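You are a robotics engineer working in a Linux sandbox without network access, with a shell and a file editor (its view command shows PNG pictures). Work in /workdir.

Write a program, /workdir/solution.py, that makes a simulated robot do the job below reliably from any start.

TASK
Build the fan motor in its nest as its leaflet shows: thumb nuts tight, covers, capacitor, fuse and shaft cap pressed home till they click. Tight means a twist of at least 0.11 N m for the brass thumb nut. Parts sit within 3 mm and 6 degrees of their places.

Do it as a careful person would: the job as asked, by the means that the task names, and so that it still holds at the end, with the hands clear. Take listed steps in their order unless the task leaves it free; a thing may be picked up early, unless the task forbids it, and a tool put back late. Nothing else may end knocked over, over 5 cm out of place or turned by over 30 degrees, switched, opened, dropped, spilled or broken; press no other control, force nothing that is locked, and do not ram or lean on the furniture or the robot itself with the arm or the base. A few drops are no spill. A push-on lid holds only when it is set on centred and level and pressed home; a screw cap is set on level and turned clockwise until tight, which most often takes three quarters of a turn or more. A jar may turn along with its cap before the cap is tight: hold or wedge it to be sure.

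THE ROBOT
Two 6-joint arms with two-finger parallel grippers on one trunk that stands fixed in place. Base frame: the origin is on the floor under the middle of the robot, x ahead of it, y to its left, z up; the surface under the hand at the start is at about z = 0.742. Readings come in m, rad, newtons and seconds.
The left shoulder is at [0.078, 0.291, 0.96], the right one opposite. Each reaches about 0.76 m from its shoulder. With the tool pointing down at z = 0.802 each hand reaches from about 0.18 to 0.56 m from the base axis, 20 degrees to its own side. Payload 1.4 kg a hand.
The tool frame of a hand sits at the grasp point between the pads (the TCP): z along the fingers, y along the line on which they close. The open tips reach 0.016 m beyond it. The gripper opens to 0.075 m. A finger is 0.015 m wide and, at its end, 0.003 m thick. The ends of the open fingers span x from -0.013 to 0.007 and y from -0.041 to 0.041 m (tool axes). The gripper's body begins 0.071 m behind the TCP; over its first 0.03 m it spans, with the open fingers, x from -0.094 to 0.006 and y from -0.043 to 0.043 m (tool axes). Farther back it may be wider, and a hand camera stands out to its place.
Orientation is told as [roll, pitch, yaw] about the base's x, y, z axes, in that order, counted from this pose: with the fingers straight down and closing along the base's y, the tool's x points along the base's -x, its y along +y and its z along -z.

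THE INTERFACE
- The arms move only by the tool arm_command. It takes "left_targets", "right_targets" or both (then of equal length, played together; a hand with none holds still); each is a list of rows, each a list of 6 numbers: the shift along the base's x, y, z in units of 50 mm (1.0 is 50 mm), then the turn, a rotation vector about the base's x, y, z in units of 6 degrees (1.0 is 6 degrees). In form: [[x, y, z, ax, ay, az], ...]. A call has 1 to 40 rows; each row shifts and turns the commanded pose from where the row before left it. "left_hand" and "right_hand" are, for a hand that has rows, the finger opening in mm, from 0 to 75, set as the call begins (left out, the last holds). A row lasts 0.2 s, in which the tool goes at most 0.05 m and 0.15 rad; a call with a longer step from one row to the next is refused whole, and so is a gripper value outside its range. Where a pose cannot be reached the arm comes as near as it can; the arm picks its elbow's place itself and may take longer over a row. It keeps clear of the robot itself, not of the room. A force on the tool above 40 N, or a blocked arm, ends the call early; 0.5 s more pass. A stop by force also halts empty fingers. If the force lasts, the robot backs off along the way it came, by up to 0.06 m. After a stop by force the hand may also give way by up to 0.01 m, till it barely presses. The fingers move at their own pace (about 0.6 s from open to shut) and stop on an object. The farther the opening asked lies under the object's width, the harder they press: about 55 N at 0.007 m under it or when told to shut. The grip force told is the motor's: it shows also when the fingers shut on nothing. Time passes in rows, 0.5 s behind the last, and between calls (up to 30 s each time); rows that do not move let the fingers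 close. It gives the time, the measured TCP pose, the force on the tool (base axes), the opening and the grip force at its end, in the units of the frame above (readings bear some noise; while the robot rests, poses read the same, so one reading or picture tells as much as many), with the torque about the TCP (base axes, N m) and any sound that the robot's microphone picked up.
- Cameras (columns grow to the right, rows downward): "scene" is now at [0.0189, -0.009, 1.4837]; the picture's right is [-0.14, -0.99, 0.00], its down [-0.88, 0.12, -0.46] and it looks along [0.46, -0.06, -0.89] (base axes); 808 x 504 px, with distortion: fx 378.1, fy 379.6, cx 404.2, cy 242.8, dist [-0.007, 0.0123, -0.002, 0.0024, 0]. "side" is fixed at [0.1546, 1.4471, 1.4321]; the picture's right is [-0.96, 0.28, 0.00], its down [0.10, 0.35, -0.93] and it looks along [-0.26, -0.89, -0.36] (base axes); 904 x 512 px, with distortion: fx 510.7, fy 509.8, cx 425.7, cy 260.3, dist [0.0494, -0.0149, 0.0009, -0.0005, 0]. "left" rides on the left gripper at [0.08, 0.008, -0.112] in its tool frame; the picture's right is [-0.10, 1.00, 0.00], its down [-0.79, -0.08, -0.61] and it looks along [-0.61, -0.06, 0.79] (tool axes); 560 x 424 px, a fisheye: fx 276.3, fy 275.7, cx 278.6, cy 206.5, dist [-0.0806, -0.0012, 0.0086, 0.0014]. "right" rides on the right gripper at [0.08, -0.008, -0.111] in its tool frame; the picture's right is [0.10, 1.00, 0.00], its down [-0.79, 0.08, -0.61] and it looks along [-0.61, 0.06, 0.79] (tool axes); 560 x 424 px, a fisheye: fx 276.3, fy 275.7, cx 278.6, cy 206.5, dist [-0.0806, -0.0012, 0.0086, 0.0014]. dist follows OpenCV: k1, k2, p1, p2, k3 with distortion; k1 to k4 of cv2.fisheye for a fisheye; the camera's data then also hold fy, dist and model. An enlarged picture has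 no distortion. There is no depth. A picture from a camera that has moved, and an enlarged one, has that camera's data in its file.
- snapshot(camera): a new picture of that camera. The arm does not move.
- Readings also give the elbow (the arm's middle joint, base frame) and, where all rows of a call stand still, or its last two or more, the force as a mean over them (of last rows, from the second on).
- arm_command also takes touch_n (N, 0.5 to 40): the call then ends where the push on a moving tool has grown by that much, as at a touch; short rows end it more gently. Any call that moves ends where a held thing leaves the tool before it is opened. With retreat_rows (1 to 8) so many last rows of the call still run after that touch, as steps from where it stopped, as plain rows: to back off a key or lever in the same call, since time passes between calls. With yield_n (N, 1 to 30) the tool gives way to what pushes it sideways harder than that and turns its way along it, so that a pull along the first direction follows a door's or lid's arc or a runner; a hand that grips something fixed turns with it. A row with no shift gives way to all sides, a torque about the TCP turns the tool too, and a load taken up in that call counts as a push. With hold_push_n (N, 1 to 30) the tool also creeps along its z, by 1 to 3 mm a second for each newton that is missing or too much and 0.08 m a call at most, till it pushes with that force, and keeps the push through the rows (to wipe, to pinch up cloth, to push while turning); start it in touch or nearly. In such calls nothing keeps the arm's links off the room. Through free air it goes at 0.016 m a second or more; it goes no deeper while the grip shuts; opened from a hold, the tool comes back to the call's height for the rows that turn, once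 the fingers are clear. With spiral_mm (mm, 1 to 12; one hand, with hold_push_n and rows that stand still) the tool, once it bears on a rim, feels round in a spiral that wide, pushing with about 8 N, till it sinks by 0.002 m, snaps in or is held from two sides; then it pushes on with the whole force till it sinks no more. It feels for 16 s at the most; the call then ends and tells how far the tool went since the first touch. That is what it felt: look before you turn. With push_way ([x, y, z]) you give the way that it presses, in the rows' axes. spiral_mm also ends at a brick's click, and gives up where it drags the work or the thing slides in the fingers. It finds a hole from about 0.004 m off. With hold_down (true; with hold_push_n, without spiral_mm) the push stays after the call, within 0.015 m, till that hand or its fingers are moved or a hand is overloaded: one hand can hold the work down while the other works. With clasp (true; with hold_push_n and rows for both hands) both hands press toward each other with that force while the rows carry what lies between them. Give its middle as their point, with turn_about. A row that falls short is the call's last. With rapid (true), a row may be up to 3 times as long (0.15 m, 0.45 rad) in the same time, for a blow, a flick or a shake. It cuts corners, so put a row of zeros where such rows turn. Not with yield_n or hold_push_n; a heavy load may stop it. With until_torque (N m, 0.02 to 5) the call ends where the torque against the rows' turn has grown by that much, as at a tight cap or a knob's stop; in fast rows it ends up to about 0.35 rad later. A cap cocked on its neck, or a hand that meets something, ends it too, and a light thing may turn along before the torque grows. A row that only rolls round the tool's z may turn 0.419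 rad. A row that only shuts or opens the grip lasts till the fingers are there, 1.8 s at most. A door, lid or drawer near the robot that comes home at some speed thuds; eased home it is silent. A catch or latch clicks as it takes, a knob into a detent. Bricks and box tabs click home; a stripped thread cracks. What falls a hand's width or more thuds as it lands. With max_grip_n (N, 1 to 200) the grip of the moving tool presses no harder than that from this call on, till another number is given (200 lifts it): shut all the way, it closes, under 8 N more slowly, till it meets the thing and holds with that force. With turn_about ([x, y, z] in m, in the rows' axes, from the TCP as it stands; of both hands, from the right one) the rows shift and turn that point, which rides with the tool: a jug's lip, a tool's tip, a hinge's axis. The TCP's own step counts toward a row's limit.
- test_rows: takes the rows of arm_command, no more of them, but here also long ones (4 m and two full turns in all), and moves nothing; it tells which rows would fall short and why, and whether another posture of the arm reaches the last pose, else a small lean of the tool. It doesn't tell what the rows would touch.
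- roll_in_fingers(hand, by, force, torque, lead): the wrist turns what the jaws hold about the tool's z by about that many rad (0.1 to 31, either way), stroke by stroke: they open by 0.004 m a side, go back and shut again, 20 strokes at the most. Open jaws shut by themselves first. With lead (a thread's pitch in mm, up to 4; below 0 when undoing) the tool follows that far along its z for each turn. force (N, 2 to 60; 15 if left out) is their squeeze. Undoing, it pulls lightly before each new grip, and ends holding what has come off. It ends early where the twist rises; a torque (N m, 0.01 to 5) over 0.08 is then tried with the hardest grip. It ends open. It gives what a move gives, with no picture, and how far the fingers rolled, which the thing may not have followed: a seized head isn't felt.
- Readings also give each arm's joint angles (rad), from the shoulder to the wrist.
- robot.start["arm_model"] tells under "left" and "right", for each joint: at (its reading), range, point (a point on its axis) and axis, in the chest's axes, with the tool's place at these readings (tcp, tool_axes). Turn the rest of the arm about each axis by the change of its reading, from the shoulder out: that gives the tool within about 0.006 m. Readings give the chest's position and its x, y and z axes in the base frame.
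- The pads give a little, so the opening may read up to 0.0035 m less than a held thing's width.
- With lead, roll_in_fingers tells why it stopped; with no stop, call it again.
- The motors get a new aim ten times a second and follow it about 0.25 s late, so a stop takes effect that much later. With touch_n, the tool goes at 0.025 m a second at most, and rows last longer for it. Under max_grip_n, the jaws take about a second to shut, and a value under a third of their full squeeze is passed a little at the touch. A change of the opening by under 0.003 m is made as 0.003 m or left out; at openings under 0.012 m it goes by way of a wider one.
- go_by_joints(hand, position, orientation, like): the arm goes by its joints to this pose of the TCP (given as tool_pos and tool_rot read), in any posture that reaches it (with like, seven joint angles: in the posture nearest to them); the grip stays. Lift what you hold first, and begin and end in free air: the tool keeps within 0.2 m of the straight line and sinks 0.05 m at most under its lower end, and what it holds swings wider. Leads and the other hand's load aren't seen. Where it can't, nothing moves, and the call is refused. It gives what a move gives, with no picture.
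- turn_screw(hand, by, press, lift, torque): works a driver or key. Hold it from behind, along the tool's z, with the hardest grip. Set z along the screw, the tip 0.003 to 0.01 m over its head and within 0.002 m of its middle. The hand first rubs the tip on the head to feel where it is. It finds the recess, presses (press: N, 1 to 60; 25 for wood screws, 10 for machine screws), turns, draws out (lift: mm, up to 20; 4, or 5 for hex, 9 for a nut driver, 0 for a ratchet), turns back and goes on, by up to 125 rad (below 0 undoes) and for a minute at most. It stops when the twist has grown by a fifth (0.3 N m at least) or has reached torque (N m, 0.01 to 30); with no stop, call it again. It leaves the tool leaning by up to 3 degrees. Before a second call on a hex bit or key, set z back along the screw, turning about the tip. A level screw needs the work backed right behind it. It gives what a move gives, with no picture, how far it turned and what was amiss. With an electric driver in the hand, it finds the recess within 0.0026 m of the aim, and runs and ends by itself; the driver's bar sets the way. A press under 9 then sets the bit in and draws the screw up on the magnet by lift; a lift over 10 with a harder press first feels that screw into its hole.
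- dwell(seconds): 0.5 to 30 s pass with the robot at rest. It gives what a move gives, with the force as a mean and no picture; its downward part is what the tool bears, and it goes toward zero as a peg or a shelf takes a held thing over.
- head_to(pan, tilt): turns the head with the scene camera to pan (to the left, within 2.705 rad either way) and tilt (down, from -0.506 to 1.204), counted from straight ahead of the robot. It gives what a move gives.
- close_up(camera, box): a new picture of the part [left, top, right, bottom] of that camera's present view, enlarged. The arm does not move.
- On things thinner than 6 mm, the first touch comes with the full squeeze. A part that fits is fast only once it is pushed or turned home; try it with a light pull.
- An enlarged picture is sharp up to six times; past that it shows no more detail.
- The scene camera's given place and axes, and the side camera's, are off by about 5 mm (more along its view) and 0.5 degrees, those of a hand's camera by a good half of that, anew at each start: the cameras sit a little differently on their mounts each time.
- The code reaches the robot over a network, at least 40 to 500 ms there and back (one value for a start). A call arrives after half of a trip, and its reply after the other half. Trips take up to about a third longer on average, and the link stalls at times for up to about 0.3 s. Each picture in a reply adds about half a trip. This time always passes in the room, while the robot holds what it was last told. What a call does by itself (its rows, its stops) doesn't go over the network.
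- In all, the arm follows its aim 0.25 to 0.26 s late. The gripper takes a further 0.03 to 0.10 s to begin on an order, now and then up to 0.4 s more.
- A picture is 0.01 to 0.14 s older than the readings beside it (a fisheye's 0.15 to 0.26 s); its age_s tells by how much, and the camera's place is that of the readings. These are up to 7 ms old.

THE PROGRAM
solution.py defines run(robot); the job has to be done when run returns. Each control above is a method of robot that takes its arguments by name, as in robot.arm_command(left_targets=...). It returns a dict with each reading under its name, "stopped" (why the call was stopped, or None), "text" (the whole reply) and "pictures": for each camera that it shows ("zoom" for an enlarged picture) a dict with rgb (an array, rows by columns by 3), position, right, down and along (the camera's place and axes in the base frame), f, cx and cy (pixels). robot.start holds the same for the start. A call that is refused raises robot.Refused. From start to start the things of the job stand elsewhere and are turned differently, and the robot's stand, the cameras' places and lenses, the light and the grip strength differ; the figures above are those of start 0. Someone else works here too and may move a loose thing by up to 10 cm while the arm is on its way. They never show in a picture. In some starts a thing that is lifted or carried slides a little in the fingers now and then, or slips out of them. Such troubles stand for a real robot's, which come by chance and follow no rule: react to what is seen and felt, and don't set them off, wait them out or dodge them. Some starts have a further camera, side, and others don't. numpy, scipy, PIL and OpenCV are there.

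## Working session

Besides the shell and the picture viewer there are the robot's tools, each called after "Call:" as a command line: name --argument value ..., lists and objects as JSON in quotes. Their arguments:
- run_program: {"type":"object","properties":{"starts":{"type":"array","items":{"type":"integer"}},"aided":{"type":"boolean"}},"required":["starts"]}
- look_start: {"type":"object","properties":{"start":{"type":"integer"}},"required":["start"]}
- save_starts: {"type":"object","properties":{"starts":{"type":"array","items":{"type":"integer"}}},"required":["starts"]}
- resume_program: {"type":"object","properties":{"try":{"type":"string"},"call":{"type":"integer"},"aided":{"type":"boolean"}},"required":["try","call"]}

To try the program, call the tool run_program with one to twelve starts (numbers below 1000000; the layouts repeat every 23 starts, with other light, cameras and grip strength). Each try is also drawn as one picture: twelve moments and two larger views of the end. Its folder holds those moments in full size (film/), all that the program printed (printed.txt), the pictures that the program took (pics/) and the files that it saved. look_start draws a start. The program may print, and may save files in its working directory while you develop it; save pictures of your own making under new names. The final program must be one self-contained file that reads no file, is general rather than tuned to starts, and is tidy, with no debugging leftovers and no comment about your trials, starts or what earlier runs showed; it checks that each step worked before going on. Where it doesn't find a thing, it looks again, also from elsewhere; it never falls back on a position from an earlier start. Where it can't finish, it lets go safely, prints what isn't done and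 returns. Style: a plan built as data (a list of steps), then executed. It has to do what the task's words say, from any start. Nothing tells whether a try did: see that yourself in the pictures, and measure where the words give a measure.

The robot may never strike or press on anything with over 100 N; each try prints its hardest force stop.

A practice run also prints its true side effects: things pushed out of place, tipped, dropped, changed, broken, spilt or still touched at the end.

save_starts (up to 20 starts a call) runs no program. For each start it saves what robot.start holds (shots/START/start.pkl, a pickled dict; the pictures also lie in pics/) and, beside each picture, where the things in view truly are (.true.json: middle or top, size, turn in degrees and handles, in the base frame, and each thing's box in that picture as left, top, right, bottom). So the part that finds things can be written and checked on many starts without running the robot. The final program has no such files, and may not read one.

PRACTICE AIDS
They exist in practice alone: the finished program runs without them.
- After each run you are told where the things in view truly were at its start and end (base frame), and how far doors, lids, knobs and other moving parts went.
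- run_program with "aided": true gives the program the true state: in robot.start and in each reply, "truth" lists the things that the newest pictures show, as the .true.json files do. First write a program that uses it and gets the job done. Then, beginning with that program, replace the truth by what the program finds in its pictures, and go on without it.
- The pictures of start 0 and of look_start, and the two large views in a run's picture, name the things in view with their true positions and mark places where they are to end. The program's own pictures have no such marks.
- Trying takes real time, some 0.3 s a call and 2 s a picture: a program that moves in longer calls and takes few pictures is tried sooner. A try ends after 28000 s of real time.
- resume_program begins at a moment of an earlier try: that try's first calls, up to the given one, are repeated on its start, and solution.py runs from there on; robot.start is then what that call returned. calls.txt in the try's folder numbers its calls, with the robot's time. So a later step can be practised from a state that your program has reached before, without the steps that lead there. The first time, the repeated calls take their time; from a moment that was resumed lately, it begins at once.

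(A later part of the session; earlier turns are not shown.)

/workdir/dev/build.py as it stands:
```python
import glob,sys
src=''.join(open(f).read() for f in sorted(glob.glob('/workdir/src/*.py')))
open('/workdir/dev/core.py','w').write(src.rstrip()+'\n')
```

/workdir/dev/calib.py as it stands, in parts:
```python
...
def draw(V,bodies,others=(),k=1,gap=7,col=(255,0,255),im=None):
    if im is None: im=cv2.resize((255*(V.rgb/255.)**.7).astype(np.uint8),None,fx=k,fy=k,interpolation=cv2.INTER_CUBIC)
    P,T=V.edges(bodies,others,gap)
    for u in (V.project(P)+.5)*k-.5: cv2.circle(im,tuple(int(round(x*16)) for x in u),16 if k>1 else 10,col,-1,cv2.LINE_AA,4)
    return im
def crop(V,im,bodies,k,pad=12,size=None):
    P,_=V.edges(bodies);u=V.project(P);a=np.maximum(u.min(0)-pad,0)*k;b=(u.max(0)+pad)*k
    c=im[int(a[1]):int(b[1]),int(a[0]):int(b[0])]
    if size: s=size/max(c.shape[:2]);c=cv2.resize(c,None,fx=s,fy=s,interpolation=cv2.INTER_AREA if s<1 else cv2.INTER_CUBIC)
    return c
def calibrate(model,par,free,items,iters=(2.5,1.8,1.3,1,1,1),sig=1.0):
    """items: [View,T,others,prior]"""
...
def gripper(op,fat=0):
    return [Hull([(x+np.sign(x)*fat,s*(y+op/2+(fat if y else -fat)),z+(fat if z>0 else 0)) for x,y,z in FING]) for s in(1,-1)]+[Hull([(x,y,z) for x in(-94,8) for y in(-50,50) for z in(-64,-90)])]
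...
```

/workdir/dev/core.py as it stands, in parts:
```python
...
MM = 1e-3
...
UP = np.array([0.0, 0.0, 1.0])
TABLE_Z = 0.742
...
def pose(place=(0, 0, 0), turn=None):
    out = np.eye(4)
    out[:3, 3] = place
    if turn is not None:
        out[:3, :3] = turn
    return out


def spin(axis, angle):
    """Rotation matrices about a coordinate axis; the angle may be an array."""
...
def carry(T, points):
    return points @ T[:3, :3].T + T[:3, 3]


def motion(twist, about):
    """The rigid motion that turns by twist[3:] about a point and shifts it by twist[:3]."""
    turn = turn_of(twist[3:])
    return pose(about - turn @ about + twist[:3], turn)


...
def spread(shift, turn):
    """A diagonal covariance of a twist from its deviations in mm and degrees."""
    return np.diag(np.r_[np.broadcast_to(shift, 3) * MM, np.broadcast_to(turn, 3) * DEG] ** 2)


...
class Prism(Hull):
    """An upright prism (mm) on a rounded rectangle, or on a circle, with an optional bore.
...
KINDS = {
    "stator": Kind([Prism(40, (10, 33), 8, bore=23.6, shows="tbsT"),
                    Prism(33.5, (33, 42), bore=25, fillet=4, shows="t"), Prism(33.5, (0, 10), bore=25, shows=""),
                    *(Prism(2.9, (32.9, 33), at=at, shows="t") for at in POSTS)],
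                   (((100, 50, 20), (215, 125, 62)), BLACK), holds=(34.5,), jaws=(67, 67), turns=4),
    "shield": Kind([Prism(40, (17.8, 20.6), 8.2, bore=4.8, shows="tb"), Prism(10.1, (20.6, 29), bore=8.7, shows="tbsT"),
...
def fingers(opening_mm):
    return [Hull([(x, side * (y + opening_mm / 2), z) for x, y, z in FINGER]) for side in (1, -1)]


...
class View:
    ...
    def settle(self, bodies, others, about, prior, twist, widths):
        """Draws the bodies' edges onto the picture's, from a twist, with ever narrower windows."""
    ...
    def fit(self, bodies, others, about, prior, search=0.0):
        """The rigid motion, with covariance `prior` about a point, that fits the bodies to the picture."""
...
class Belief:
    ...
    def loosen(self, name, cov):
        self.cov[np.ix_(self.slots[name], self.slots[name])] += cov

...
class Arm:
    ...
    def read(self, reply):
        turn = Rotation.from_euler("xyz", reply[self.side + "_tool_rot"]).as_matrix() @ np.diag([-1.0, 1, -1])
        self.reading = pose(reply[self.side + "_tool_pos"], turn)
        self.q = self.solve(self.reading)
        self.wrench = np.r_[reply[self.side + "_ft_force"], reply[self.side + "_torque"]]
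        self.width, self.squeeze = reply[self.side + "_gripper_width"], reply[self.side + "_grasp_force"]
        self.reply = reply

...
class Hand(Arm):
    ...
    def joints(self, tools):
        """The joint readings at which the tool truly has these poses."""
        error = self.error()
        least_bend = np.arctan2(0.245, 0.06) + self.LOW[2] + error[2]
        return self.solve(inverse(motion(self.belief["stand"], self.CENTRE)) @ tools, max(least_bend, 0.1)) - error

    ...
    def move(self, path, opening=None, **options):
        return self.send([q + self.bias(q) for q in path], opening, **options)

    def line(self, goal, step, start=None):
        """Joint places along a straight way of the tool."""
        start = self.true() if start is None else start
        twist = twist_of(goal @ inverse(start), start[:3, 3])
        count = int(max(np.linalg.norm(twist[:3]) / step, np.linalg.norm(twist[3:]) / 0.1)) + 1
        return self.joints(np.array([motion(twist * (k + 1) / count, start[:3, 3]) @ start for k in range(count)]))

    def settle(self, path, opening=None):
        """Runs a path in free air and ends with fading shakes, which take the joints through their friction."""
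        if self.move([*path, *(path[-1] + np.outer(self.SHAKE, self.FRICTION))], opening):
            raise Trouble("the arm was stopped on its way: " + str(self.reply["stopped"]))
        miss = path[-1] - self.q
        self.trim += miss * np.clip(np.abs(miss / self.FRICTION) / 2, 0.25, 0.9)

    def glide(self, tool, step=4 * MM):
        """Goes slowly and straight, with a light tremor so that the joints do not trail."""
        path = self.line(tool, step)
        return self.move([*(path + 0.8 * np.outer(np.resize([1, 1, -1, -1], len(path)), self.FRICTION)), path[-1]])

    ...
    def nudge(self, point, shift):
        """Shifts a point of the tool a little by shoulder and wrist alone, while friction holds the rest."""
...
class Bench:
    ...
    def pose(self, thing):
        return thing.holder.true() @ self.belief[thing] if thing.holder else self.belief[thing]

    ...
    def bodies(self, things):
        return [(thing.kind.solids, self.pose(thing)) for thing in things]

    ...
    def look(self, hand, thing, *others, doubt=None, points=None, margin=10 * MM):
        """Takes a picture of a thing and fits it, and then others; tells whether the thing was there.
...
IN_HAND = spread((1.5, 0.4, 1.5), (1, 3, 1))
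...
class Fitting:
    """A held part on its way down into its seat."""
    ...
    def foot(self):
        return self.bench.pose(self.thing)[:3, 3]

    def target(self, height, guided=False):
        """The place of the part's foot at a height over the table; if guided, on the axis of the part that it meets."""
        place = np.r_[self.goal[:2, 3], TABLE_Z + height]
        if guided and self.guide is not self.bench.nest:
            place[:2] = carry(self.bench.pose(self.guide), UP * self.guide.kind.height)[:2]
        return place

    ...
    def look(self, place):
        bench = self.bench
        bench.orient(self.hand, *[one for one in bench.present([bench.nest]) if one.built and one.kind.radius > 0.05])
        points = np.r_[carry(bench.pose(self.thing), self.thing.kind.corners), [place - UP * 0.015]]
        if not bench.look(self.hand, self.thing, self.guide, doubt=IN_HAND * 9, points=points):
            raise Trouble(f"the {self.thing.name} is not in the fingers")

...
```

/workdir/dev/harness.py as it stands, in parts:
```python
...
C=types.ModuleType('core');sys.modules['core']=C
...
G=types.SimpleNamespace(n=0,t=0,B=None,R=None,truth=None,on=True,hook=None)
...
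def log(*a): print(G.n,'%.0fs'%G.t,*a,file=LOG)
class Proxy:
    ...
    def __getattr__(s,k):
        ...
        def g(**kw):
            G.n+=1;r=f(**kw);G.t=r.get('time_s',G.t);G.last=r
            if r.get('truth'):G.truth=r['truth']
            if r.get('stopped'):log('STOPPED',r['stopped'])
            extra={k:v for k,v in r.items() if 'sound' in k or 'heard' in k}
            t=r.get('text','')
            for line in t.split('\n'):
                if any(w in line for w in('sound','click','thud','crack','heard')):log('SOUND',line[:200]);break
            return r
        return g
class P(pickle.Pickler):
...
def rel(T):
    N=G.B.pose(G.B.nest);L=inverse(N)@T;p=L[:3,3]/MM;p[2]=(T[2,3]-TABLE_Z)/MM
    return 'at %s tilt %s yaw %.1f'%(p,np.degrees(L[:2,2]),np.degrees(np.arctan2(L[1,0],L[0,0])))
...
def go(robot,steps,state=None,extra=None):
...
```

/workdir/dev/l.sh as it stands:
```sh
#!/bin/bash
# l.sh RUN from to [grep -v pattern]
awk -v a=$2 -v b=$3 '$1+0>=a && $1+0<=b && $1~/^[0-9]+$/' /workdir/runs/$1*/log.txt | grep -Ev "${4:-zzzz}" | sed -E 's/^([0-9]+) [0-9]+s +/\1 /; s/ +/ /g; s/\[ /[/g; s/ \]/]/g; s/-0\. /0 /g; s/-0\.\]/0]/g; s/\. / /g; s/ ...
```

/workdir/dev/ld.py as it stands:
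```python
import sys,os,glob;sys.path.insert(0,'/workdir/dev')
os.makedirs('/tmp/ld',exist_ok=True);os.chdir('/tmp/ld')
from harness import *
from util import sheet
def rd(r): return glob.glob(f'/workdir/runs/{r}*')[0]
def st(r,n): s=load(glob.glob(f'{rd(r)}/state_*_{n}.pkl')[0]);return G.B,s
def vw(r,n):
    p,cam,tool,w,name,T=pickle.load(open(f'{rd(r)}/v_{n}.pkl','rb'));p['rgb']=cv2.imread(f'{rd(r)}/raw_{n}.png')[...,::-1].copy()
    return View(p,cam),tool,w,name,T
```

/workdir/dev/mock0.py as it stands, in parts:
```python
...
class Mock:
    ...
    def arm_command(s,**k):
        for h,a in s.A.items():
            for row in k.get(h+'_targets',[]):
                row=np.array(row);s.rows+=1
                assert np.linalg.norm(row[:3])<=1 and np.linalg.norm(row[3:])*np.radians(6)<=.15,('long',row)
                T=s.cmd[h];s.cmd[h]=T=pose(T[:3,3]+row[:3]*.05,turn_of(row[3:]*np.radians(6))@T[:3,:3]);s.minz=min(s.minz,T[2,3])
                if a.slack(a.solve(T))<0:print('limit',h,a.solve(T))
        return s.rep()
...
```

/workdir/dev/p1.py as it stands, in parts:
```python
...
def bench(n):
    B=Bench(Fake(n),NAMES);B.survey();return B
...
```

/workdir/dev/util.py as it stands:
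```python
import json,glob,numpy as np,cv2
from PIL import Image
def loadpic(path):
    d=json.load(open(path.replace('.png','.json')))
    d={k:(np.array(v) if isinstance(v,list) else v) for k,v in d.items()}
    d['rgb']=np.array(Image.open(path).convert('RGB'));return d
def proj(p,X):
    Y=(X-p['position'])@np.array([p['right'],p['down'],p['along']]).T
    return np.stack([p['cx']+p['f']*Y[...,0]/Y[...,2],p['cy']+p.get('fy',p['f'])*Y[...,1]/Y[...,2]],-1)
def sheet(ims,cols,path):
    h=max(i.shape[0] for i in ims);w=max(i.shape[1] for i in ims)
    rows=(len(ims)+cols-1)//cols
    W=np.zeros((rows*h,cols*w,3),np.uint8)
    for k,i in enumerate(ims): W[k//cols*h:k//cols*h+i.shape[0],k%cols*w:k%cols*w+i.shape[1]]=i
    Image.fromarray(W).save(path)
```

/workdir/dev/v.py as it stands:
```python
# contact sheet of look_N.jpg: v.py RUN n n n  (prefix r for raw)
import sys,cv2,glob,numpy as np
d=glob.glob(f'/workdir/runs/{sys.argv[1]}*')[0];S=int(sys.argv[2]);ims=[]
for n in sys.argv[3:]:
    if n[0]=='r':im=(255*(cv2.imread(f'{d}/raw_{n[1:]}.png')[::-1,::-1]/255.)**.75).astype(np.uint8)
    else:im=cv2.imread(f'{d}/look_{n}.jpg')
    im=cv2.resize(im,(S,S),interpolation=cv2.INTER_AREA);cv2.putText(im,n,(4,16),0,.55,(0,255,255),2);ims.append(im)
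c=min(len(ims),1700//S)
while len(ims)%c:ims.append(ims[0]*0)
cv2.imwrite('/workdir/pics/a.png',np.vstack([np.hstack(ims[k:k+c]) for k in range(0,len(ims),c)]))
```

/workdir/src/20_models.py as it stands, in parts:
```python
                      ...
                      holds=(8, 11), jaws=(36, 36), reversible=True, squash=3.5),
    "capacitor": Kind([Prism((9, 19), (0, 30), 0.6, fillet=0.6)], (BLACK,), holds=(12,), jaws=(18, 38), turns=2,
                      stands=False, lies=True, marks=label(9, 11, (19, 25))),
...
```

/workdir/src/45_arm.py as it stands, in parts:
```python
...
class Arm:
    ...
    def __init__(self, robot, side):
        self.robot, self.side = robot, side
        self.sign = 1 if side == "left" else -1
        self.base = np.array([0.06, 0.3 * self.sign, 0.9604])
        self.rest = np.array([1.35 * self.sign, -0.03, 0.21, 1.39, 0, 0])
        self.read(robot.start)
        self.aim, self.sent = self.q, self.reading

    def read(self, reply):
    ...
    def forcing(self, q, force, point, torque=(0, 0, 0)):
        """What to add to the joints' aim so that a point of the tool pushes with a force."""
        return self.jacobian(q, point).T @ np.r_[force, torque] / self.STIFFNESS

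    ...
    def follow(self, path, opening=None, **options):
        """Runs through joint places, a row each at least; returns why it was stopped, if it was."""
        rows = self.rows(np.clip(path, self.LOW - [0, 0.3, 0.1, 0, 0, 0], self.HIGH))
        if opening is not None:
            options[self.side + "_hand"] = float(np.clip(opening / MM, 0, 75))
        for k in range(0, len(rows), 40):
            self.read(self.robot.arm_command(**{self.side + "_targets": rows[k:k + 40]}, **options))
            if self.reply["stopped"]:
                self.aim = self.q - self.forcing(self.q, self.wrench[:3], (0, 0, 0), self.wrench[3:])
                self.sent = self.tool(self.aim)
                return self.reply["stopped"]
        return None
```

```bash
cd /workdir && dev/l.sh 013_start0 28 64 "see nest|nudge" | head -40; echo; dev/l.sh 013_start3 0 125 "see nest|nudge|settle|take.glide|let_go" | head -70
```

```text
28 l line_up.settle 14 at [-0.7 -1.5 29] tilt [0.3 0.1] yaw 60.0 F [-0.6 0.8 -0.2] w14.8 g55
30 see bush ok sup 0.91 n78 d [0 0.1 0.1] [0 -0.1 0] at [-1.5 -1 28.8] tilt [0.3 0.1] yaw 60.1
35 see bush ok sup 0.91 n79 d [0 0.1 0.1] [0.1 -0.1 0] at [0.2 0 24.5] tilt [-0.1 0] yaw 60.1
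37 l enter.glide 4 at [0.2 0.7 20.8] tilt [-0.1 -0.2] yaw 60.0 F [-0.8 0.3 2.9] w14.8 g55
38 l enter.wiggle 22 at [0.5 1.9 19.6] tilt [-0.3 -0.7] yaw 60.2 F [0.9 -1.1 2.4] w14.8 g56
39 l run.glide 5 at [0.6 1.9 19.1] tilt [-0.3 -0.6] yaw 60.2 F [-1.5 0.5 4.4] w14.8 g55
40 l press.push 3 at [0.6 1.4 18.9] tilt [-0.3 -0.4] yaw 60.1 F [-1.2 0.4 3.9] w14.8 g54
41 l press.push 3 at [0.5 0.7 17.8] tilt [-0.1 -0.3] yaw 60.0 F [-1.3 1 6.8] w14.8 g55
42 l press.push 3 at [0.6 -0.2 15.7] tilt [0 -0.2] yaw 60.0 F [-0.6 1 11.5] w14.8 g55
43 l press.push 3 at [-1.1 0 12] tilt [0 -0.1] yaw 60.1 F [0.7 0.2 12.9] w14.8 g55
44 l press.push 3 at [-1 -0.7 10.8] tilt [0.2 0.2] yaw 60.1 F [-0.8 0.6 17.5] w14.8 g56
45 l press.push 3 at [-2 -0.6 10.6] tilt [0.3 0.2] yaw 60.1 F [-0.8 -0.4 21.7] w14.8 g55
46 l press.push 3 at [-2.5 -3.9 8.3] tilt [0.7 0.8] yaw 60.0 F [-0.5 2.2 26.5] w14.8 g55
47 l press.push 5 at [1.8 0.6 12.2] tilt [-0.2 -0.3] yaw 60.1 F [0.1 1.3 -0.2] w14.8 g55
48 l fit_part.let_go 2 tcp [441.4 21.8 782.6] F [1.1 -0.6 -1] w14.8 g54
49 l let_go.grip 2 tcp [440.6 20.9 783] F [-0.3 0.8 0.5] w22.9 g0
50 l let_go.glide 10 tcp [438.2 22.4 810.2] F [-0.3 0.5 0] w22.9 g0
51 l fit_part.settle 14 tcp [439.6 22 812] F [-1.3 0.5 -0.5] w22.9 g0
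53 see bush ok sup 0.76 n79 d [0.2 -0.1 -0.2] [1.9 0.8 0] at [-0.2 0 12.8] tilt [1.9 0.7] yaw 60.0
53 ==== STEP 3 felt ring
53 PLAN felt ring left pitch -16>-16 final True cost 8.7 open 50 goal at [0 0 23] tilt [0 0] yaw -0.0
54 l travel.settle 27 tcp [333.3 156.3 803.3] F [-0.4 0.7 -0.8] w49.9 g0
55 see felt ring ok sup 0.98 n218 d [-0.3 0.8 0.2] [-0.4 0.3 0] at [-152 -114.1 0] tilt [-0.3 0.2] yaw 89.8
56 l take.glide 10 tcp [334.2 166.5 774.4] F [-0.5 -0.2 0] w49.9 g0
62 STOPPED stopped in row 2 (left hand): the held thing left the tool; the commanded pose is now the measured one
62 l take.grip 2 tcp [330.9 168.3 770.9] F [-1 1 0.3] w31.3 g2
63 l take.settle 18 at [-159.1 -123.2 35.7] tilt [0.6 1.6] yaw 90.1 F [0.2 0.3 -0.8] w31.6 g2
64 see felt ring NO sup 0.38 n270 d [0.5 -1.5 -2.6] [-0.7 -0.5 0] at [-159.1 -123.2 35.7] tilt [0.6 1.6] yaw 90.1
64 see felt ring NO sup 0.39 n273 d [0.7 -2 -4.1] [-1.3 -2.6 0.1] at [-159.1 -123.2 35.7] tilt [0.6 1.6] yaw 90.1
64 Traceback (most recent call last):

6 SURVEY lost []
6 ==== STEP 1 capacitor
6 PLAN capacitor right pitch 2>2 final False cost 10.3 open 52 goal at [530.9 -148.6 9] tilt [37 -43.7] yaw -49.8
8 mount True 0.94 [3 2.7 3.6 -3.9 -13.4 -0.5]
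14 offsets right [-8.2 -12.9 9.5 -45.5 20.3 8.6] trim [-0.9 -1.5 -0.3 -0.9 0.2 0.6]
14 PLAN capacitor right pitch 2>2 final False cost 10.3 open 52 goal at [530.9 -148.6 9] tilt [37 -43.7] yaw 115.9
16 see capacitor ok sup 0.94 n148 d [-2.1 2.3 -4.1] [-0.8 0.2 1.1] at [171.8 -190.8 8.8] tilt [56.8 -7.4] yaw 36.1
18 see capacitor ok sup 0.97 n154 d [-0.5 -1.1 0.5] [-0.3 0.1 -0.1] at [172 -190.7 8.9] tilt [56.8 -7.4] yaw 27.2
22 r take.grip 2 tcp [299.1 -229.2 761.6] F [0.1 0.4 -0.2] w37.1 g57
24 see capacitor ok sup 0.90 n167 d [-0.3 0.4 0.5] [-0.1 -0.1 0.1] at [170.9 -191.1 43.7] tilt [56.8 -7.3] yaw 20.0
26 see capacitor ok sup 0.95 n164 d [0.1 0 0] [-1.4 1.4 -0.2] at [529.1 -151.7 25.1] tilt [36.8 -43.9] yaw -61.5
27 r set_aside.glide 7 at [530.4 -147.9 12.9] tilt [37 -43.8] yaw -25.5 F [0.8 1.6 4.2] w37.1 g57
30 PLAN capacitor right pitch -34>56 final True cost 6.7 open 52 goal at [66 0 13] tilt [0 0] yaw -0.0
33 see capacitor ok sup 0.92 n156 d [-0.6 0.7 -2.7] [1.1 0.7 0.4] at [531.2 -148.2 9] tilt [37.4 -43.4] yaw -139.6
35 see capacitor ok sup 0.92 n156 d [0.4 0.8 -0.2] [0.5 -0.1 0.1] at [531.4 -148.3 9] tilt [37.4 -43.4] yaw -166.3
42 r take.grip 2 tcp [328.1 -595.2 772.2] F [-5.8 -0.5 27.8] w37.1 g57
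44 see capacitor ok sup 0.87 n207 d [5.4 3.6 -2] [1.4 0.3 -2] at [535.9 -137.4 40.6] tilt [35.9 -44.7] yaw -155.9
48 see capacitor ok sup 0.72 n176 d [0.7 -3.3 -1] [-4.7 0.4 0.7] at [74.3 -5.4 20.9] tilt [-4.9 1.5] yaw -179.4
51 see capacitor ok sup 0.73 n164 d [0 0.9 0.4] [-0.7 0 0.4] at [65.3 0.1 24.4] tilt [-0.4 0.1] yaw -179.5
54 see capacitor ok sup 0.89 n171 d [0.1 -0.3 -0.2] [0.1 0 0.1] at [66 0.7 21.5] tilt [-0.6 0] yaw -179.3
61 r enter.glide 5 at [63.1 5.9 17.9] tilt [1.1 -1.4] yaw -179.7 F [-1.2 -0.6 1.4] w37.1 g57
62 r enter.wiggle 22 at [58.7 0.6 16.6] tilt [1.8 0] yaw -179.7 F [-0.6 -0.6 2.6] w37.1 g57
64 see capacitor ok sup 0.89 n181 d [0 0.3 0] [0 -0.1 0.1] at [57.9 -0.6 16.1] tilt [1.8 0.1] yaw -179.5
65 r enter.glide 4 at [62.2 -3.9 18.4] tilt [0.3 1] yaw -179.7 F [-2 0.3 -0.1] w37.1 g57
72 see capacitor ok sup 0.70 n181 d [0.1 0 -0.1] [0 0 0] at [65.9 -0.5 18.5] tilt [-0.5 0.4] yaw 180.0
74 r enter.glide 5 at [64.2 5.5 17] tilt [0.2 -1.2] yaw -180.0 F [-1 -0.6 0.9] w37.1 g57
75 r enter.wiggle 22 at [57.9 0 16] tilt [1.9 -0.1] yaw -179.5 F [-1.6 0.1 2.3] w37.1 g57
77 see capacitor ok sup 0.88 n181 d [0 0.3 0] [-0.1 0 0.1] at [57.4 -0.7 15.9] tilt [2 0] yaw -179.4
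78 r enter.glide 4 at [63.5 -1.4 17.3] tilt [0.4 0.5] yaw -179.8 F [-0.7 -0.4 -0.5] w37.1 g57
82 see capacitor ok sup 0.70 n181 d [0 0 0] [0 0.1 0.1] at [67.2 0.3 18.9] tilt [-0.8 0.3] yaw -180.0
84 r enter.glide 5 at [64.3 6.4 16.9] tilt [0.2 -1.3] yaw -180.0 F [-0.4 0.4 1.3] w37.1 g57
85 r enter.wiggle 22 at [58.2 4.6 17.1] tilt [2.1 -1.1] yaw -179.2 F [-1.4 0.2 2] w37.1 g57
87 see capacitor ok sup 0.65 n181 d [0.1 0 0] [0 -0.1 -0.1] at [57.6 4.2 17.1] tilt [2.1 -1.1] yaw -179.2
88 r enter.glide 4 at [64.3 -1.6 17.4] tilt [0.4 0.6] yaw -179.7 F [-1 -0.5 0.3] w37.1 g57
92 see capacitor ok sup 0.91 n178 d [0 0.2 0.1] [0 -0.1 0.2] at [66 0.9 19.9] tilt [-0.2 0.2] yaw -179.7
98 r enter.glide 4 at [63.2 -0.2 13.4] tilt [0.5 0.9] yaw 179.8 F [-0.8 -2.4 4] w37.1 g57
99 r run.glide 3 at [63.9 0 13.7] tilt [0.5 0.8] yaw -180.0 F [-0.6 -0.9 1.4] w37.1 g57
100 r press.push 3 at [64.9 -0.4 12.4] tilt [0.3 0.6] yaw 180.0 F [0 0.1 3.6] w37.1 g57
101 r press.push 3 at [66.3 -0.4 11.1] tilt [0 0.4] yaw 179.9 F [0.8 -0.4 8.6] w37.1 g57
102 r press.push 3 at [66.2 -0.9 10.1] tilt [-0.3 0.5] yaw -180.0 F [-1.5 0.5 9.9] w37.1 g57
103 r press.push 3 at [66.7 -1.1 9.9] tilt [-0.3 0.6] yaw 179.9 F [0 -0.3 13.3] w37.1 g57
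104 r press.push 3 at [67.6 -1.8 9] tilt [-0.5 0.8] yaw 179.8 F [-0.8 -0.5 19] w37.1 g57
105 r press.push 3 at [67.6 -3.1 8] tilt [-0.8 1] yaw 179.8 F [-0.5 -0.6 23.4] w37.1 g57
106 r press.push 3 at [68.5 -5.6 6.2] tilt [-0.9 1.5] yaw 179.9 F [-2.9 -1.1 26.7] w37.1 g57
107 r press.push 5 at [63.1 -0.2 13.9] tilt [0.9 0.6] yaw -179.8 F [-0.3 0.2 1.1] w37.1 g57
113 see capacitor ok sup 0.84 n162 d [0.2 0.7 1.1] [0.6 -0.4 0.4] at [65.3 0.3 14.1] tilt [0.6 -0.4] yaw -179.6
113 ==== STEP 0 fuse
113 PLAN fuse left pitch 2>2 final False cost 10.4 open 36 goal at [-157.6 -154.9 7] tilt [-56.5 9.7] yaw 19.3
115 mount True 0.95 [-2.3 3.4 -0.2 7.6 -3.5 2.5]
115 offsets left [0 0 0 0 0 0] trim [-0.1 1.1 -1.1 0.3 0.7 0.1]
115 PLAN fuse left pitch 2>2 final False cost 10.4 open 36 goal at [-157.6 -154.9 7] tilt [-56.5 9.7] yaw 19.3
117 mount True 0.95 [0 0 -0.1 2 -1.3 -0.8]
117 offsets left [0 0 0 0 0 0] trim [-0.4 2.2 -1.8 0.5 1.2 0.1]
117 PLAN fuse left pitch 2>2 final False cost 10.4 open 36 goal at [-157.6 -154.9 7] tilt [-56.5 9.7] yaw 19.3
119 mount True 0.94 [0 0 0 1 -0.9 -0.6]
119 offsets left [0 0 0 0 0 0] trim [-0.6 2.2 -1.9 0.8 1.8 -0.3]
119 PLAN fuse left pitch 2>2 final False cost 10.4 open 36 goal at [-157.6 -154.9 7] tilt [-56.5 9.7] yaw 19.3
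121 mount True 0.95 [0 0 0 0.6 -0.5 -0.4]
121 offsets left [0 0 0 0 0 0] trim [-0.1 1.2 -2.2 0.7 1.3 -0.1]
121 PLAN fuse left pitch 2>2 final False cost 10.4 open 36 goal at [-157.6 -154.9 7] tilt [-56.5 9.7] yaw 19.3
123 mount True 0.95 [0 0 0 0.4 -0.4 -0.3]
123 offsets left [0 0 0 0 0 0] trim [-0.1 2 -2.7 0.9 1.8 0.1]
123 PLAN fuse left pitch 2>2 final False cost 10.4 open 36 goal at [-157.6 -154.9 7] tilt [-56.5 9.7] yaw 19.3
125 mount True 0.95 [0 0 0 0.3 -0.3 -0.3]
125 offsets left [0 0 0 0 0 0] trim [-0.9 1.9 -2.6 0.8 1.8 -1.2]
125 Traceback (most recent call last):
```

```bash
cd /workdir && python dev/v.py 013_start0 420 53 r64 && cp pics/a.png pics/b.png && python dev/v.py 013_start3 420 35 44 54 92 113 r112 && python -c "
import cv2,numpy as np
a=cv2.imread('pics/a.png');b=cv2.imread('pics/b.png');a[420:,840:]=b;cv2.imwrite('pics/a.png',a)"; ls runs/013_start3 | grep -v "^look\|^raw\|^v_"; sed -n '100,107p' runs/013_start3/calls.txt | cut -c1-250; grep -h STOPPED runs/01*/log.txt | cut -c1-400; dev/l.sh 013_start3 36 43; python - <<'E'
import numpy as np,glob
np.set_printoptions(precision=1,suppress=True,linewidth=200)
D=np.vstack([np.loadtxt(f) for f in glob.glob('/workdir/runs/013*/nudge.txt')])
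D=D[np.abs(D[:,36])<2.2]
for r in D[::2][:32]:print('lead0',r[6:12][[1,3,4]],'aim',r[12:18][[1,3,4]],'dq',r[18:24],'want',r[30:33],'got',r[33:36])
E
```

```text
calls.txt
core_used.py
film
film.png
log.txt
nudge.txt
over_6.png
pics
printed.txt
solution.py
state_f01_44.pkl
state_s00_113.pkl
state_s01_6.pkl
survey_6.jpg
100 183.2 s arm_command
101 184.4 s arm_command
102 185.7 s arm_command
103 186.9 s arm_command
104 188.2 s arm_command
105 189.4 s arm_command
106 190.7 s arm_command
107 192.4 s arm_command
42 76s STOPPED stopped in row 1 (left hand): the force on the tool passed its limit at 41 N (the readings are from after the stop); the commanded pose is now the measured one
62 120s STOPPED stopped in row 2 (left hand): the held thing left the tool; the commanded pose is now the measured one
36 r take.glide 11 tcp [324.3 -593.5 779] F [-2.2 1 4.6] w51.9 g0
37 r home_in.nudge 2 tcp [325.8 -593.2 777.1] F [-3.5 -1 9.5] w51.9 g0
38 r home_in.nudge 2 tcp [325.5 -592.8 776.1] F [-6 -1 15.1] w51.9 g0
39 r home_in.nudge 2 tcp [325.2 -592.4 775.1] F [-7.6 -2 19.2] w51.9 g0
40 r home_in.nudge 2 tcp [324.9 -592.1 774.2] F [-6.7 -0.8 22.8] w51.9 g0
41 r home_in.nudge 2 tcp [324.9 -592.1 773.8] F [-7.4 0.3 29] w51.9 g0
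42 r take.grip 2 tcp [328.1 -595.2 772.2] F [-5.8 -0.5 27.8] w37.1 g57
43 r take.settle 18 at [539.1 -142.9 42.4] tilt [37.4 -43.4] yaw -102.5 F [-0.5 -0.3 -0.1] w37.1 g57
lead0 [ 4.5 -9.6 -3.1] aim [ 20.8 -10.7  -3.1] dq [ 4.2 10.2  3.9 -7.2 -1.6  1.4] want [-1.6 -0.9 -2.5] got [-2.2 -0.1 -3. ]
lead0 [-3.9  4.8  0.5] aim [21.9 -8.8 -8.9] dq [-1.6  8.9 -0.9 -4.3 -3.6 -2.4] want [-0.1 -0.8 -5. ] got [ 0.2 -1.3 -4.1]
lead0 [16.3 -3.4 -7. ] aim [20.4 16.2 -7. ] dq [ 0.3  7.2  0.9  5.3  0.3 -0. ] want [-1.3 -0.2 -1.9] got [-3.1 -0.3 -3.5]
lead0 [-14.5  -3.3  -6. ] aim [-17.1  -5.8  -6. ] dq [-0.6  0.5 -1.1 -1.3  0.5 -3.4] want [1.1 0.3 1.3] got [ 0.9 -0.1  0.1]
lead0 [-15.4   2.1  10.1] aim [24.1 -5.8 -7.9] dq [ 0.1  3.4 -0.3 -3.3 -2.1 -0.9] want [-1.4 -0.8 -6. ] got [ 0.3 -0.3 -1.6]
lead0 [-17.8  -0.2  -9.5] aim [12.8 18.1 13.8] dq [-0.1 -1.   3.1 10.1  3.6  2.3] want [-1.4  0.5 -0.2] got [-3.6 -0.  -0.2]
lead0 [12.  -6.  11.2] aim [-14.4  -8.6  -7.7] dq [-1.1  0.3 -0.2 -3.6 -4.8 -0.8] want [ 1.1 -0.4  0.5] got [ 1.4 -1.1 -0.6]
lead0 [-15.   16.7   8.3] aim [ 24.1 -13.   11.8] dq [ -0.2   6.2  -2.4 -12.3   1.4  -2.5] want [ 0.   0.4 -5. ] got [ 2.7  0.5 -1.7]
lead0 [-20.6  14.   -8.5] aim [-23.8  -3.1 -11.8] dq [ 0.  -1.  -4.8  3.8 -3.7 -3.9] want [ 1.1 -0.4  1. ] got [ 1.4 -0.4  1. ]
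lead0 [-20.4   2.3  -6. ] aim [-27.1  -3.8 -14. ] dq [ 0.9 -2.8  0.3  1.4 -2.2  0.3] want [ 2.2 -1.   2.1] got [0.  0.1 0.8]
lead0 [-23.1 -11.2 -10.4] aim [ 16.5 -15.   14.4] dq [ -0.2   2.2   3.8 -13.3  -0.1   3.6] want [-0.3  0.8 -1.5] got [ 1.2  0.1 -1.5]
lead0 [12.1  9.9 14.8] aim [-16.8  -9.1  -7.8] dq [-2.1  1.4 -2.9  1.1 -4.4 -3.1] want [ 2.8 -0.1  1.7] got [ 1.4 -1.5 -0.5]
lead0 [-19.8  -5.2   8.6] aim [ 20.8 -12.7  -6.2] dq [ 0.4 12.5 -6.5  3.4 -3.6 -3. ] want [ 0.  -0.3 -4.2] got [-0.7 -0.5 -4.6]
lead0 [ 12.1 -12.    6.3] aim [ 14.7   4.  -12.5] dq [ 0.2  4.4 -1.3  4.3 -6.6  0.3] want [-1.  -1.1 -1.3] got [-1.7 -0.8 -1.9]
lead0 [14.1 -9.9 -7.4] aim [19.7  5.  -9.6] dq [ 0.4  8.7 -0.1  9.8 -1.8  1. ] want [-1.4  0.5 -2.7] got [-3.5  2.4 -4.3]
lead0 [-16.9  -8.6  -8. ] aim [ 19.2 -20.4   8.6] dq [-0.2  7.5 -1.1 -9.9  3.4  0.7] want [ 0.1  0.2 -5. ] got [ 1.7 -0.5 -2.9]
lead0 [ 19.7 -10.4  -9.3] aim [ 25.7 -18.8  -9.3] dq [-3.1 15.3  0.4 -7.5 -0.8  0.1] want [-0.1 -0.1 -2.2] got [-1.7 -0.1 -5.1]
lead0 [-19.1   4.6   5.8] aim [-23.2   7.2 -14.2] dq [ -0.3 -11.3  -0.7   4.   -7.9  -0.6] want [-0.5 -0.9  1.1] got [ 0.4 -2.1  3.2]
```

View /workdir/pics/a.png

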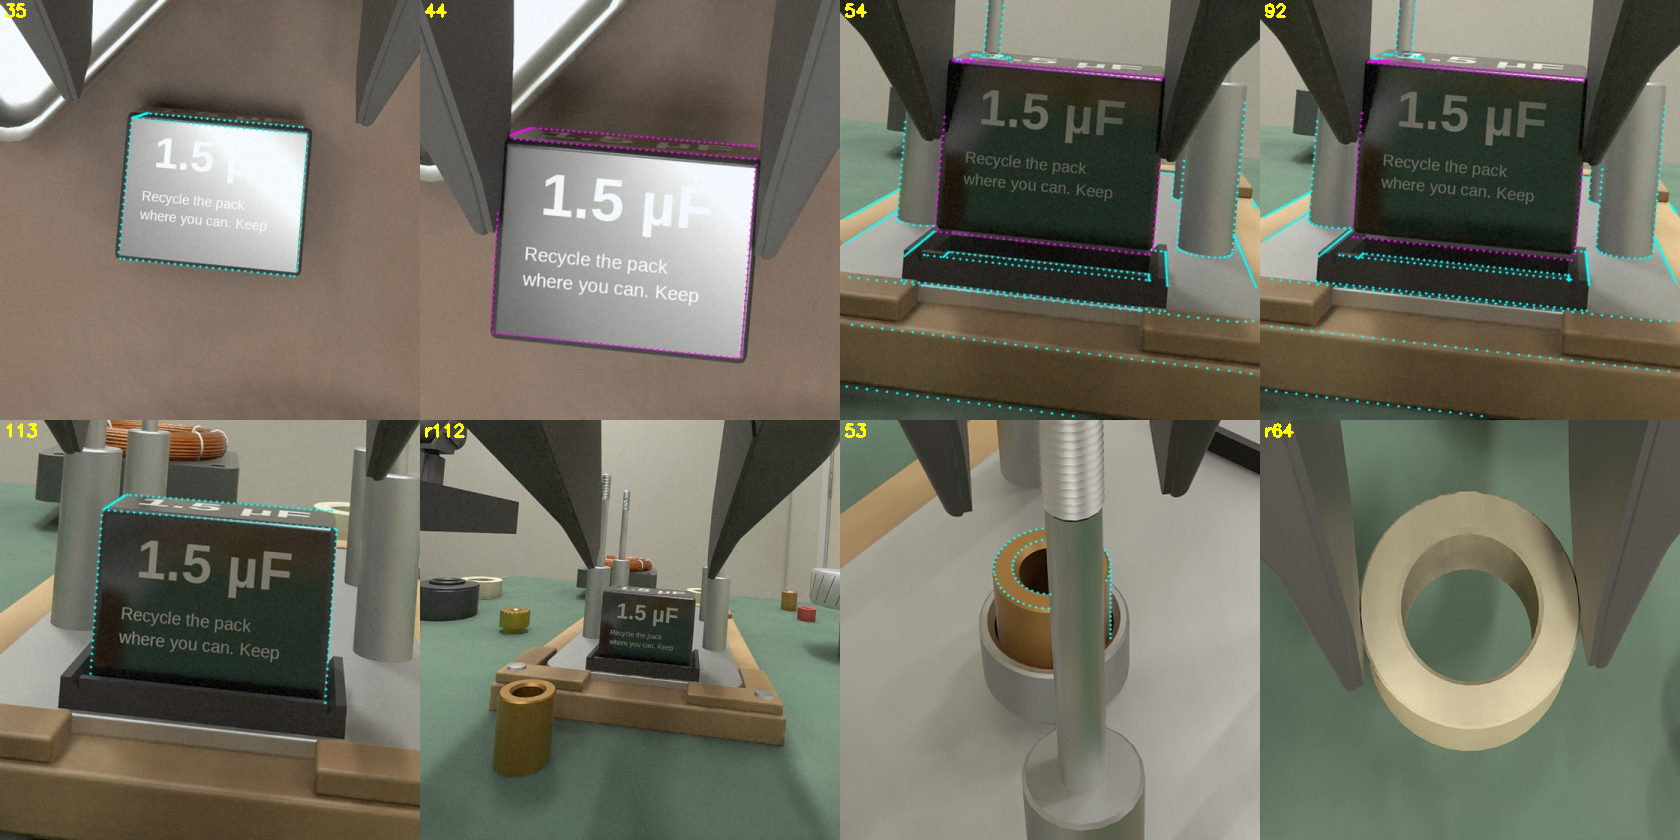

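```bash
cd /workdir
cat > dev/m5.py <<'E'
exec(open('/workdir/dev/ld.py').read())
from calib import calibrate,draw,crop
def views(name,lst,B=None):
    out=[]
    for r,ns in lst:
        for n in ns:
            V,tool,w,nm,T=vw(r,n);assert nm==name,(nm,n);oth=[(gripper(w)[:3],tool)]
            if B:oth+=B.bodies([B.nest])
            K=KINDS[name];f=V.fit([(K.solids,T)],oth,carry(T,K.middle),spread(3,3),.008);out.append([V,f.motion@T,oth,spread(3,2)])
    return out
def show(model,par,items,ks,size=420):
    ims=[]
    for k in ks:
        V,T,o,_=items[k];b=[(model(par),T)];ims.append(crop(V,draw(V,b,o,2,gap=9),b,2,pad=25,size=size)[::-1,::-1])
    sheet(ims,1700//size,'/workdir/pics/a.png')
E
cat > /tmp/t.py <<'E'
exec(open('/workdir/dev/m5.py').read())
it=views('capacitor',[('013_start3',(16,18,24,26,33,35,44,48,51,54,64,92))])
model=lambda p:[Prism((p['x'],19),(0,p['h']),p['f'],fillet=p['f'])]
par=calibrate(model,dict(x=9,h=30,f=.6),['x','h'],it)
show(model,par,it,(0,2,6,9))
E
python /tmp/t.py
```

```text
x=8.83(0.03) h=29.94(0.02)
support [0.97 0.97 0.93 0.95 0.91 0.92 0.93 0.8  0.92 0.92 0.88 0.9 ]
```

View /workdir/pics/a.png

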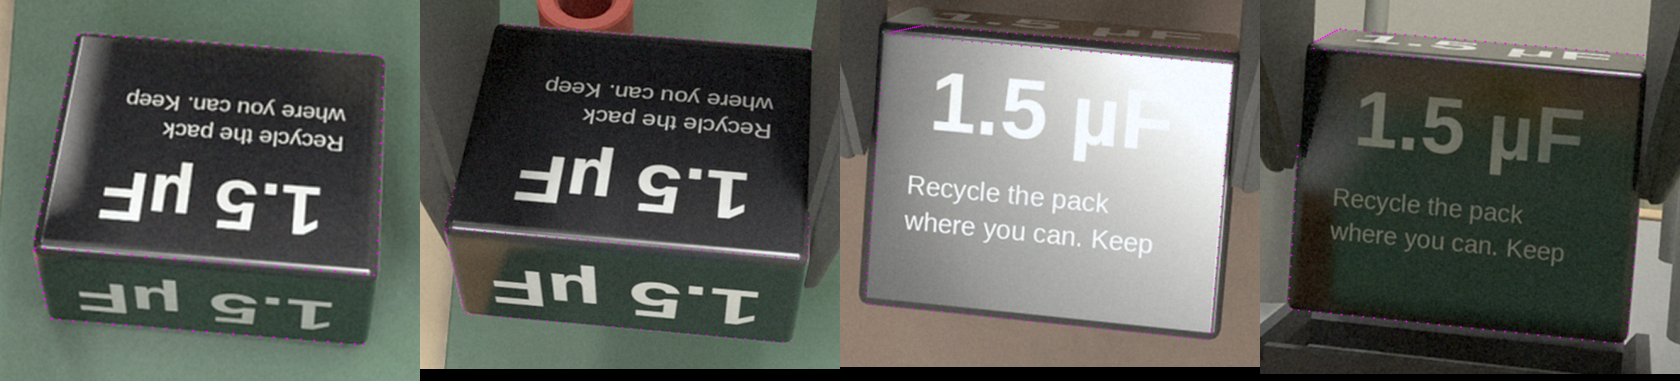

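```bash
cd /workdir && python - <<'E'
s=open('dev/harness.py').read()
a=s.index("            extra={");b=s.index("            return r\n        return g")
s=s[:a]+'''            for line in r.get('text','').split('\\n'):
                if line and not line.startswith(('left','right','chest','head pan','time_s','stopped')) and k!='close_up':log('TEXT',line[:260])
'''+s[b:]
open('dev/harness.py','w').write(s)
s=open('src/20_models.py').read()
s=s.replace("Prism((9, 19), (0, 30), 0.6, fillet=0.6)","Prism((9, 19), (0, 30), 0.9, fillet=0.9)")
open('src/20_models.py','w').write(s)
s=open('src/45_arm.py').read()
s=s.replace('''                self.aim = self.q - self.forcing(self.q, self.wrench[:3], (0, 0, 0), self.wrench[3:])
                self.sent = self.tool(self.aim)
''','''                self.aim, self.sent = self.q, self.reading
''')
open('src/45_arm.py','w').write(s)
E
python dev/build.py
cat > solution.py <<'E'
import sys;sys.path.insert(0,'/workdir/dev')
from harness import *
def rub(self,gate,off,pre,amp,lat):
    hand=self.hand;pt=self.bench.belief[self.thing][:3,3]
    hand.glide(self.tool(self.target(gate+MM)+off));corr=np.zeros(3)
    for k in range(8):
        q=hand.joints(self.tool(self.target(gate)+off+corr))
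        rows=[q+hand.forcing(q,-UP*pre+spin(2,j*1.1+k)[:,0]*lat*(1-j/12),pt)+amp*a*hand.FRICTION for j,a in enumerate(hand.SHAKE)]
        hand.move(rows)
        if self.foot()[2]<TABLE_Z+gate-2.2*MM:return k+1
        corr+=(self.target(gate)+off-self.foot())*[.7,.7,0]
    return 0
def exp(self,gate,guided):
    hand=self.hand;rng=np.random.default_rng(0);pt=self.bench.belief[self.thing][:3,3]
    for rep in range(3):
      for name,args in(('A',(1.5,1,0)),('B',(1.5,1,2)),('C',(2.5,1.4,0))):
        hand.settle(hand.line(self.tool(self.target(gate+8*MM)),.004));self.bench.belief.loosen(self.thing,IN_HAND/9);self.look(self.target(gate))
        off=spin(2,rng.uniform(0,6.3))[:,0]*.5*MM
        log('RESULT',name,rub(self,gate,off,*args))
    for rep in range(2):
        hand.settle(hand.line(self.tool(self.target(gate+8*MM)),.004));self.look(self.target(gate))
        hand.glide(self.tool(self.target(gate+MM)))
        r=G.R.arm_command(right_targets=[[0]*6]*5,hold_push_n=5,spiral_mm=3,push_way=[0,0,-1]);hand.read(r);hand.aim,hand.sent=hand.q,hand.reading
        log('RESULT spiral',rel(G.B.pose(self.thing)),hand.wrench[:3],[l for l in r['text'].split('\n') if not l.startswith(('left','right','chest','head'))]);self.look(self.target(gate))
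    hand.settle(hand.line(self.tool(self.target(gate+8*MM)),.004));self.look(self.target(gate));rub(self,gate,0,1.5,1,2)
C.Fitting.enter=exp
def run(robot): go(robot,[1],('013_start3',44))
E
```

```text
(no output)
```

Call:
resume_program --try "013_start3" --call 44

```text
start 3: the program ran to its end; ended at 410 s after 124 calls; force stops 0; side effects: none; picture: runs/014_start3/film.png
truly, at the start (base frame, m): stator middle [0.432, 0.137, 0.763], turned -84.0 degrees; rotor middle [0.608, -0.015, 0.809], turned -177.0 degrees; front motor shield middle [0.414, -0.22, 0.756], turned -89.0 degrees; bronze bush middle [0.462, -0.15, 0.752], turned -112.0 degrees; felt ring middle [0.524, 0.123, 0.75], turned 88.0 degrees; red spacer middle [0.287, -0.162, 0.748], turned -127.0 degrees; bronze bush middle [0.617, 0.148, 0.752], turned -107.0 degrees; felt ring middle [0.316, 0.067, 0.75], turned 142.0 degrees; red spacer middle [0.62, 0.1, 0.748], turned 92.0 degrees; brass thumb nut middle [0.484, -0.286, 0.749], turned -50.0 degrees; brass thumb nut middle [0.571, -0.147, 0.749], turned 25.0 degrees; brass thumb nut middle [0.63, -0.151, 0.749], turned -51.0 degrees; brass thumb nut middle [0.398, -0.029, 0.749], turned 22.0 degrees; black bearing cover middle [0.333, -0.005, 0.754], turned -45.0 degrees; blue bearing cover middle [0.281, -0.3, 0.754], turned 118.0 degrees; black capacitor middle [0.295, -0.224, 0.751], turned 93.0 degrees
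truly, at the end (base frame, m): stator middle [0.432, 0.137, 0.763], turned -84.0 degrees; rotor middle [0.608, -0.015, 0.809], turned -177.0 degrees; front motor shield middle [0.414, -0.22, 0.756], turned -89.0 degrees; bronze bush middle [0.462, -0.15, 0.752], turned -112.0 degrees; felt ring middle [0.524, 0.123, 0.75], turned 88.0 degrees; red spacer middle [0.287, -0.162, 0.748], turned -127.0 degrees; bronze bush middle [0.617, 0.148, 0.752], turned -107.0 degrees; felt ring middle [0.316, 0.067, 0.75], turned 142.0 degrees; red spacer middle [0.62, 0.1, 0.748], turned 92.0 degrees; brass thumb nut middle [0.484, -0.286, 0.749], turned -50.0 degrees; brass thumb nut middle [0.571, -0.147, 0.749], turned 25.0 degrees; brass thumb nut middle [0.63, -0.151, 0.749], turned -51.0 degrees; brass thumb nut middle [0.398, -0.029, 0.749], turned 22.0 degrees; black bearing cover middle [0.333, -0.005, 0.754], turned -45.0 degrees; blue bearing cover middle [0.281, -0.3, 0.754], turned 118.0 degrees; black capacitor middle [0.489, -0.1, 0.77], turned -89.0 degrees
done 168 calls
```

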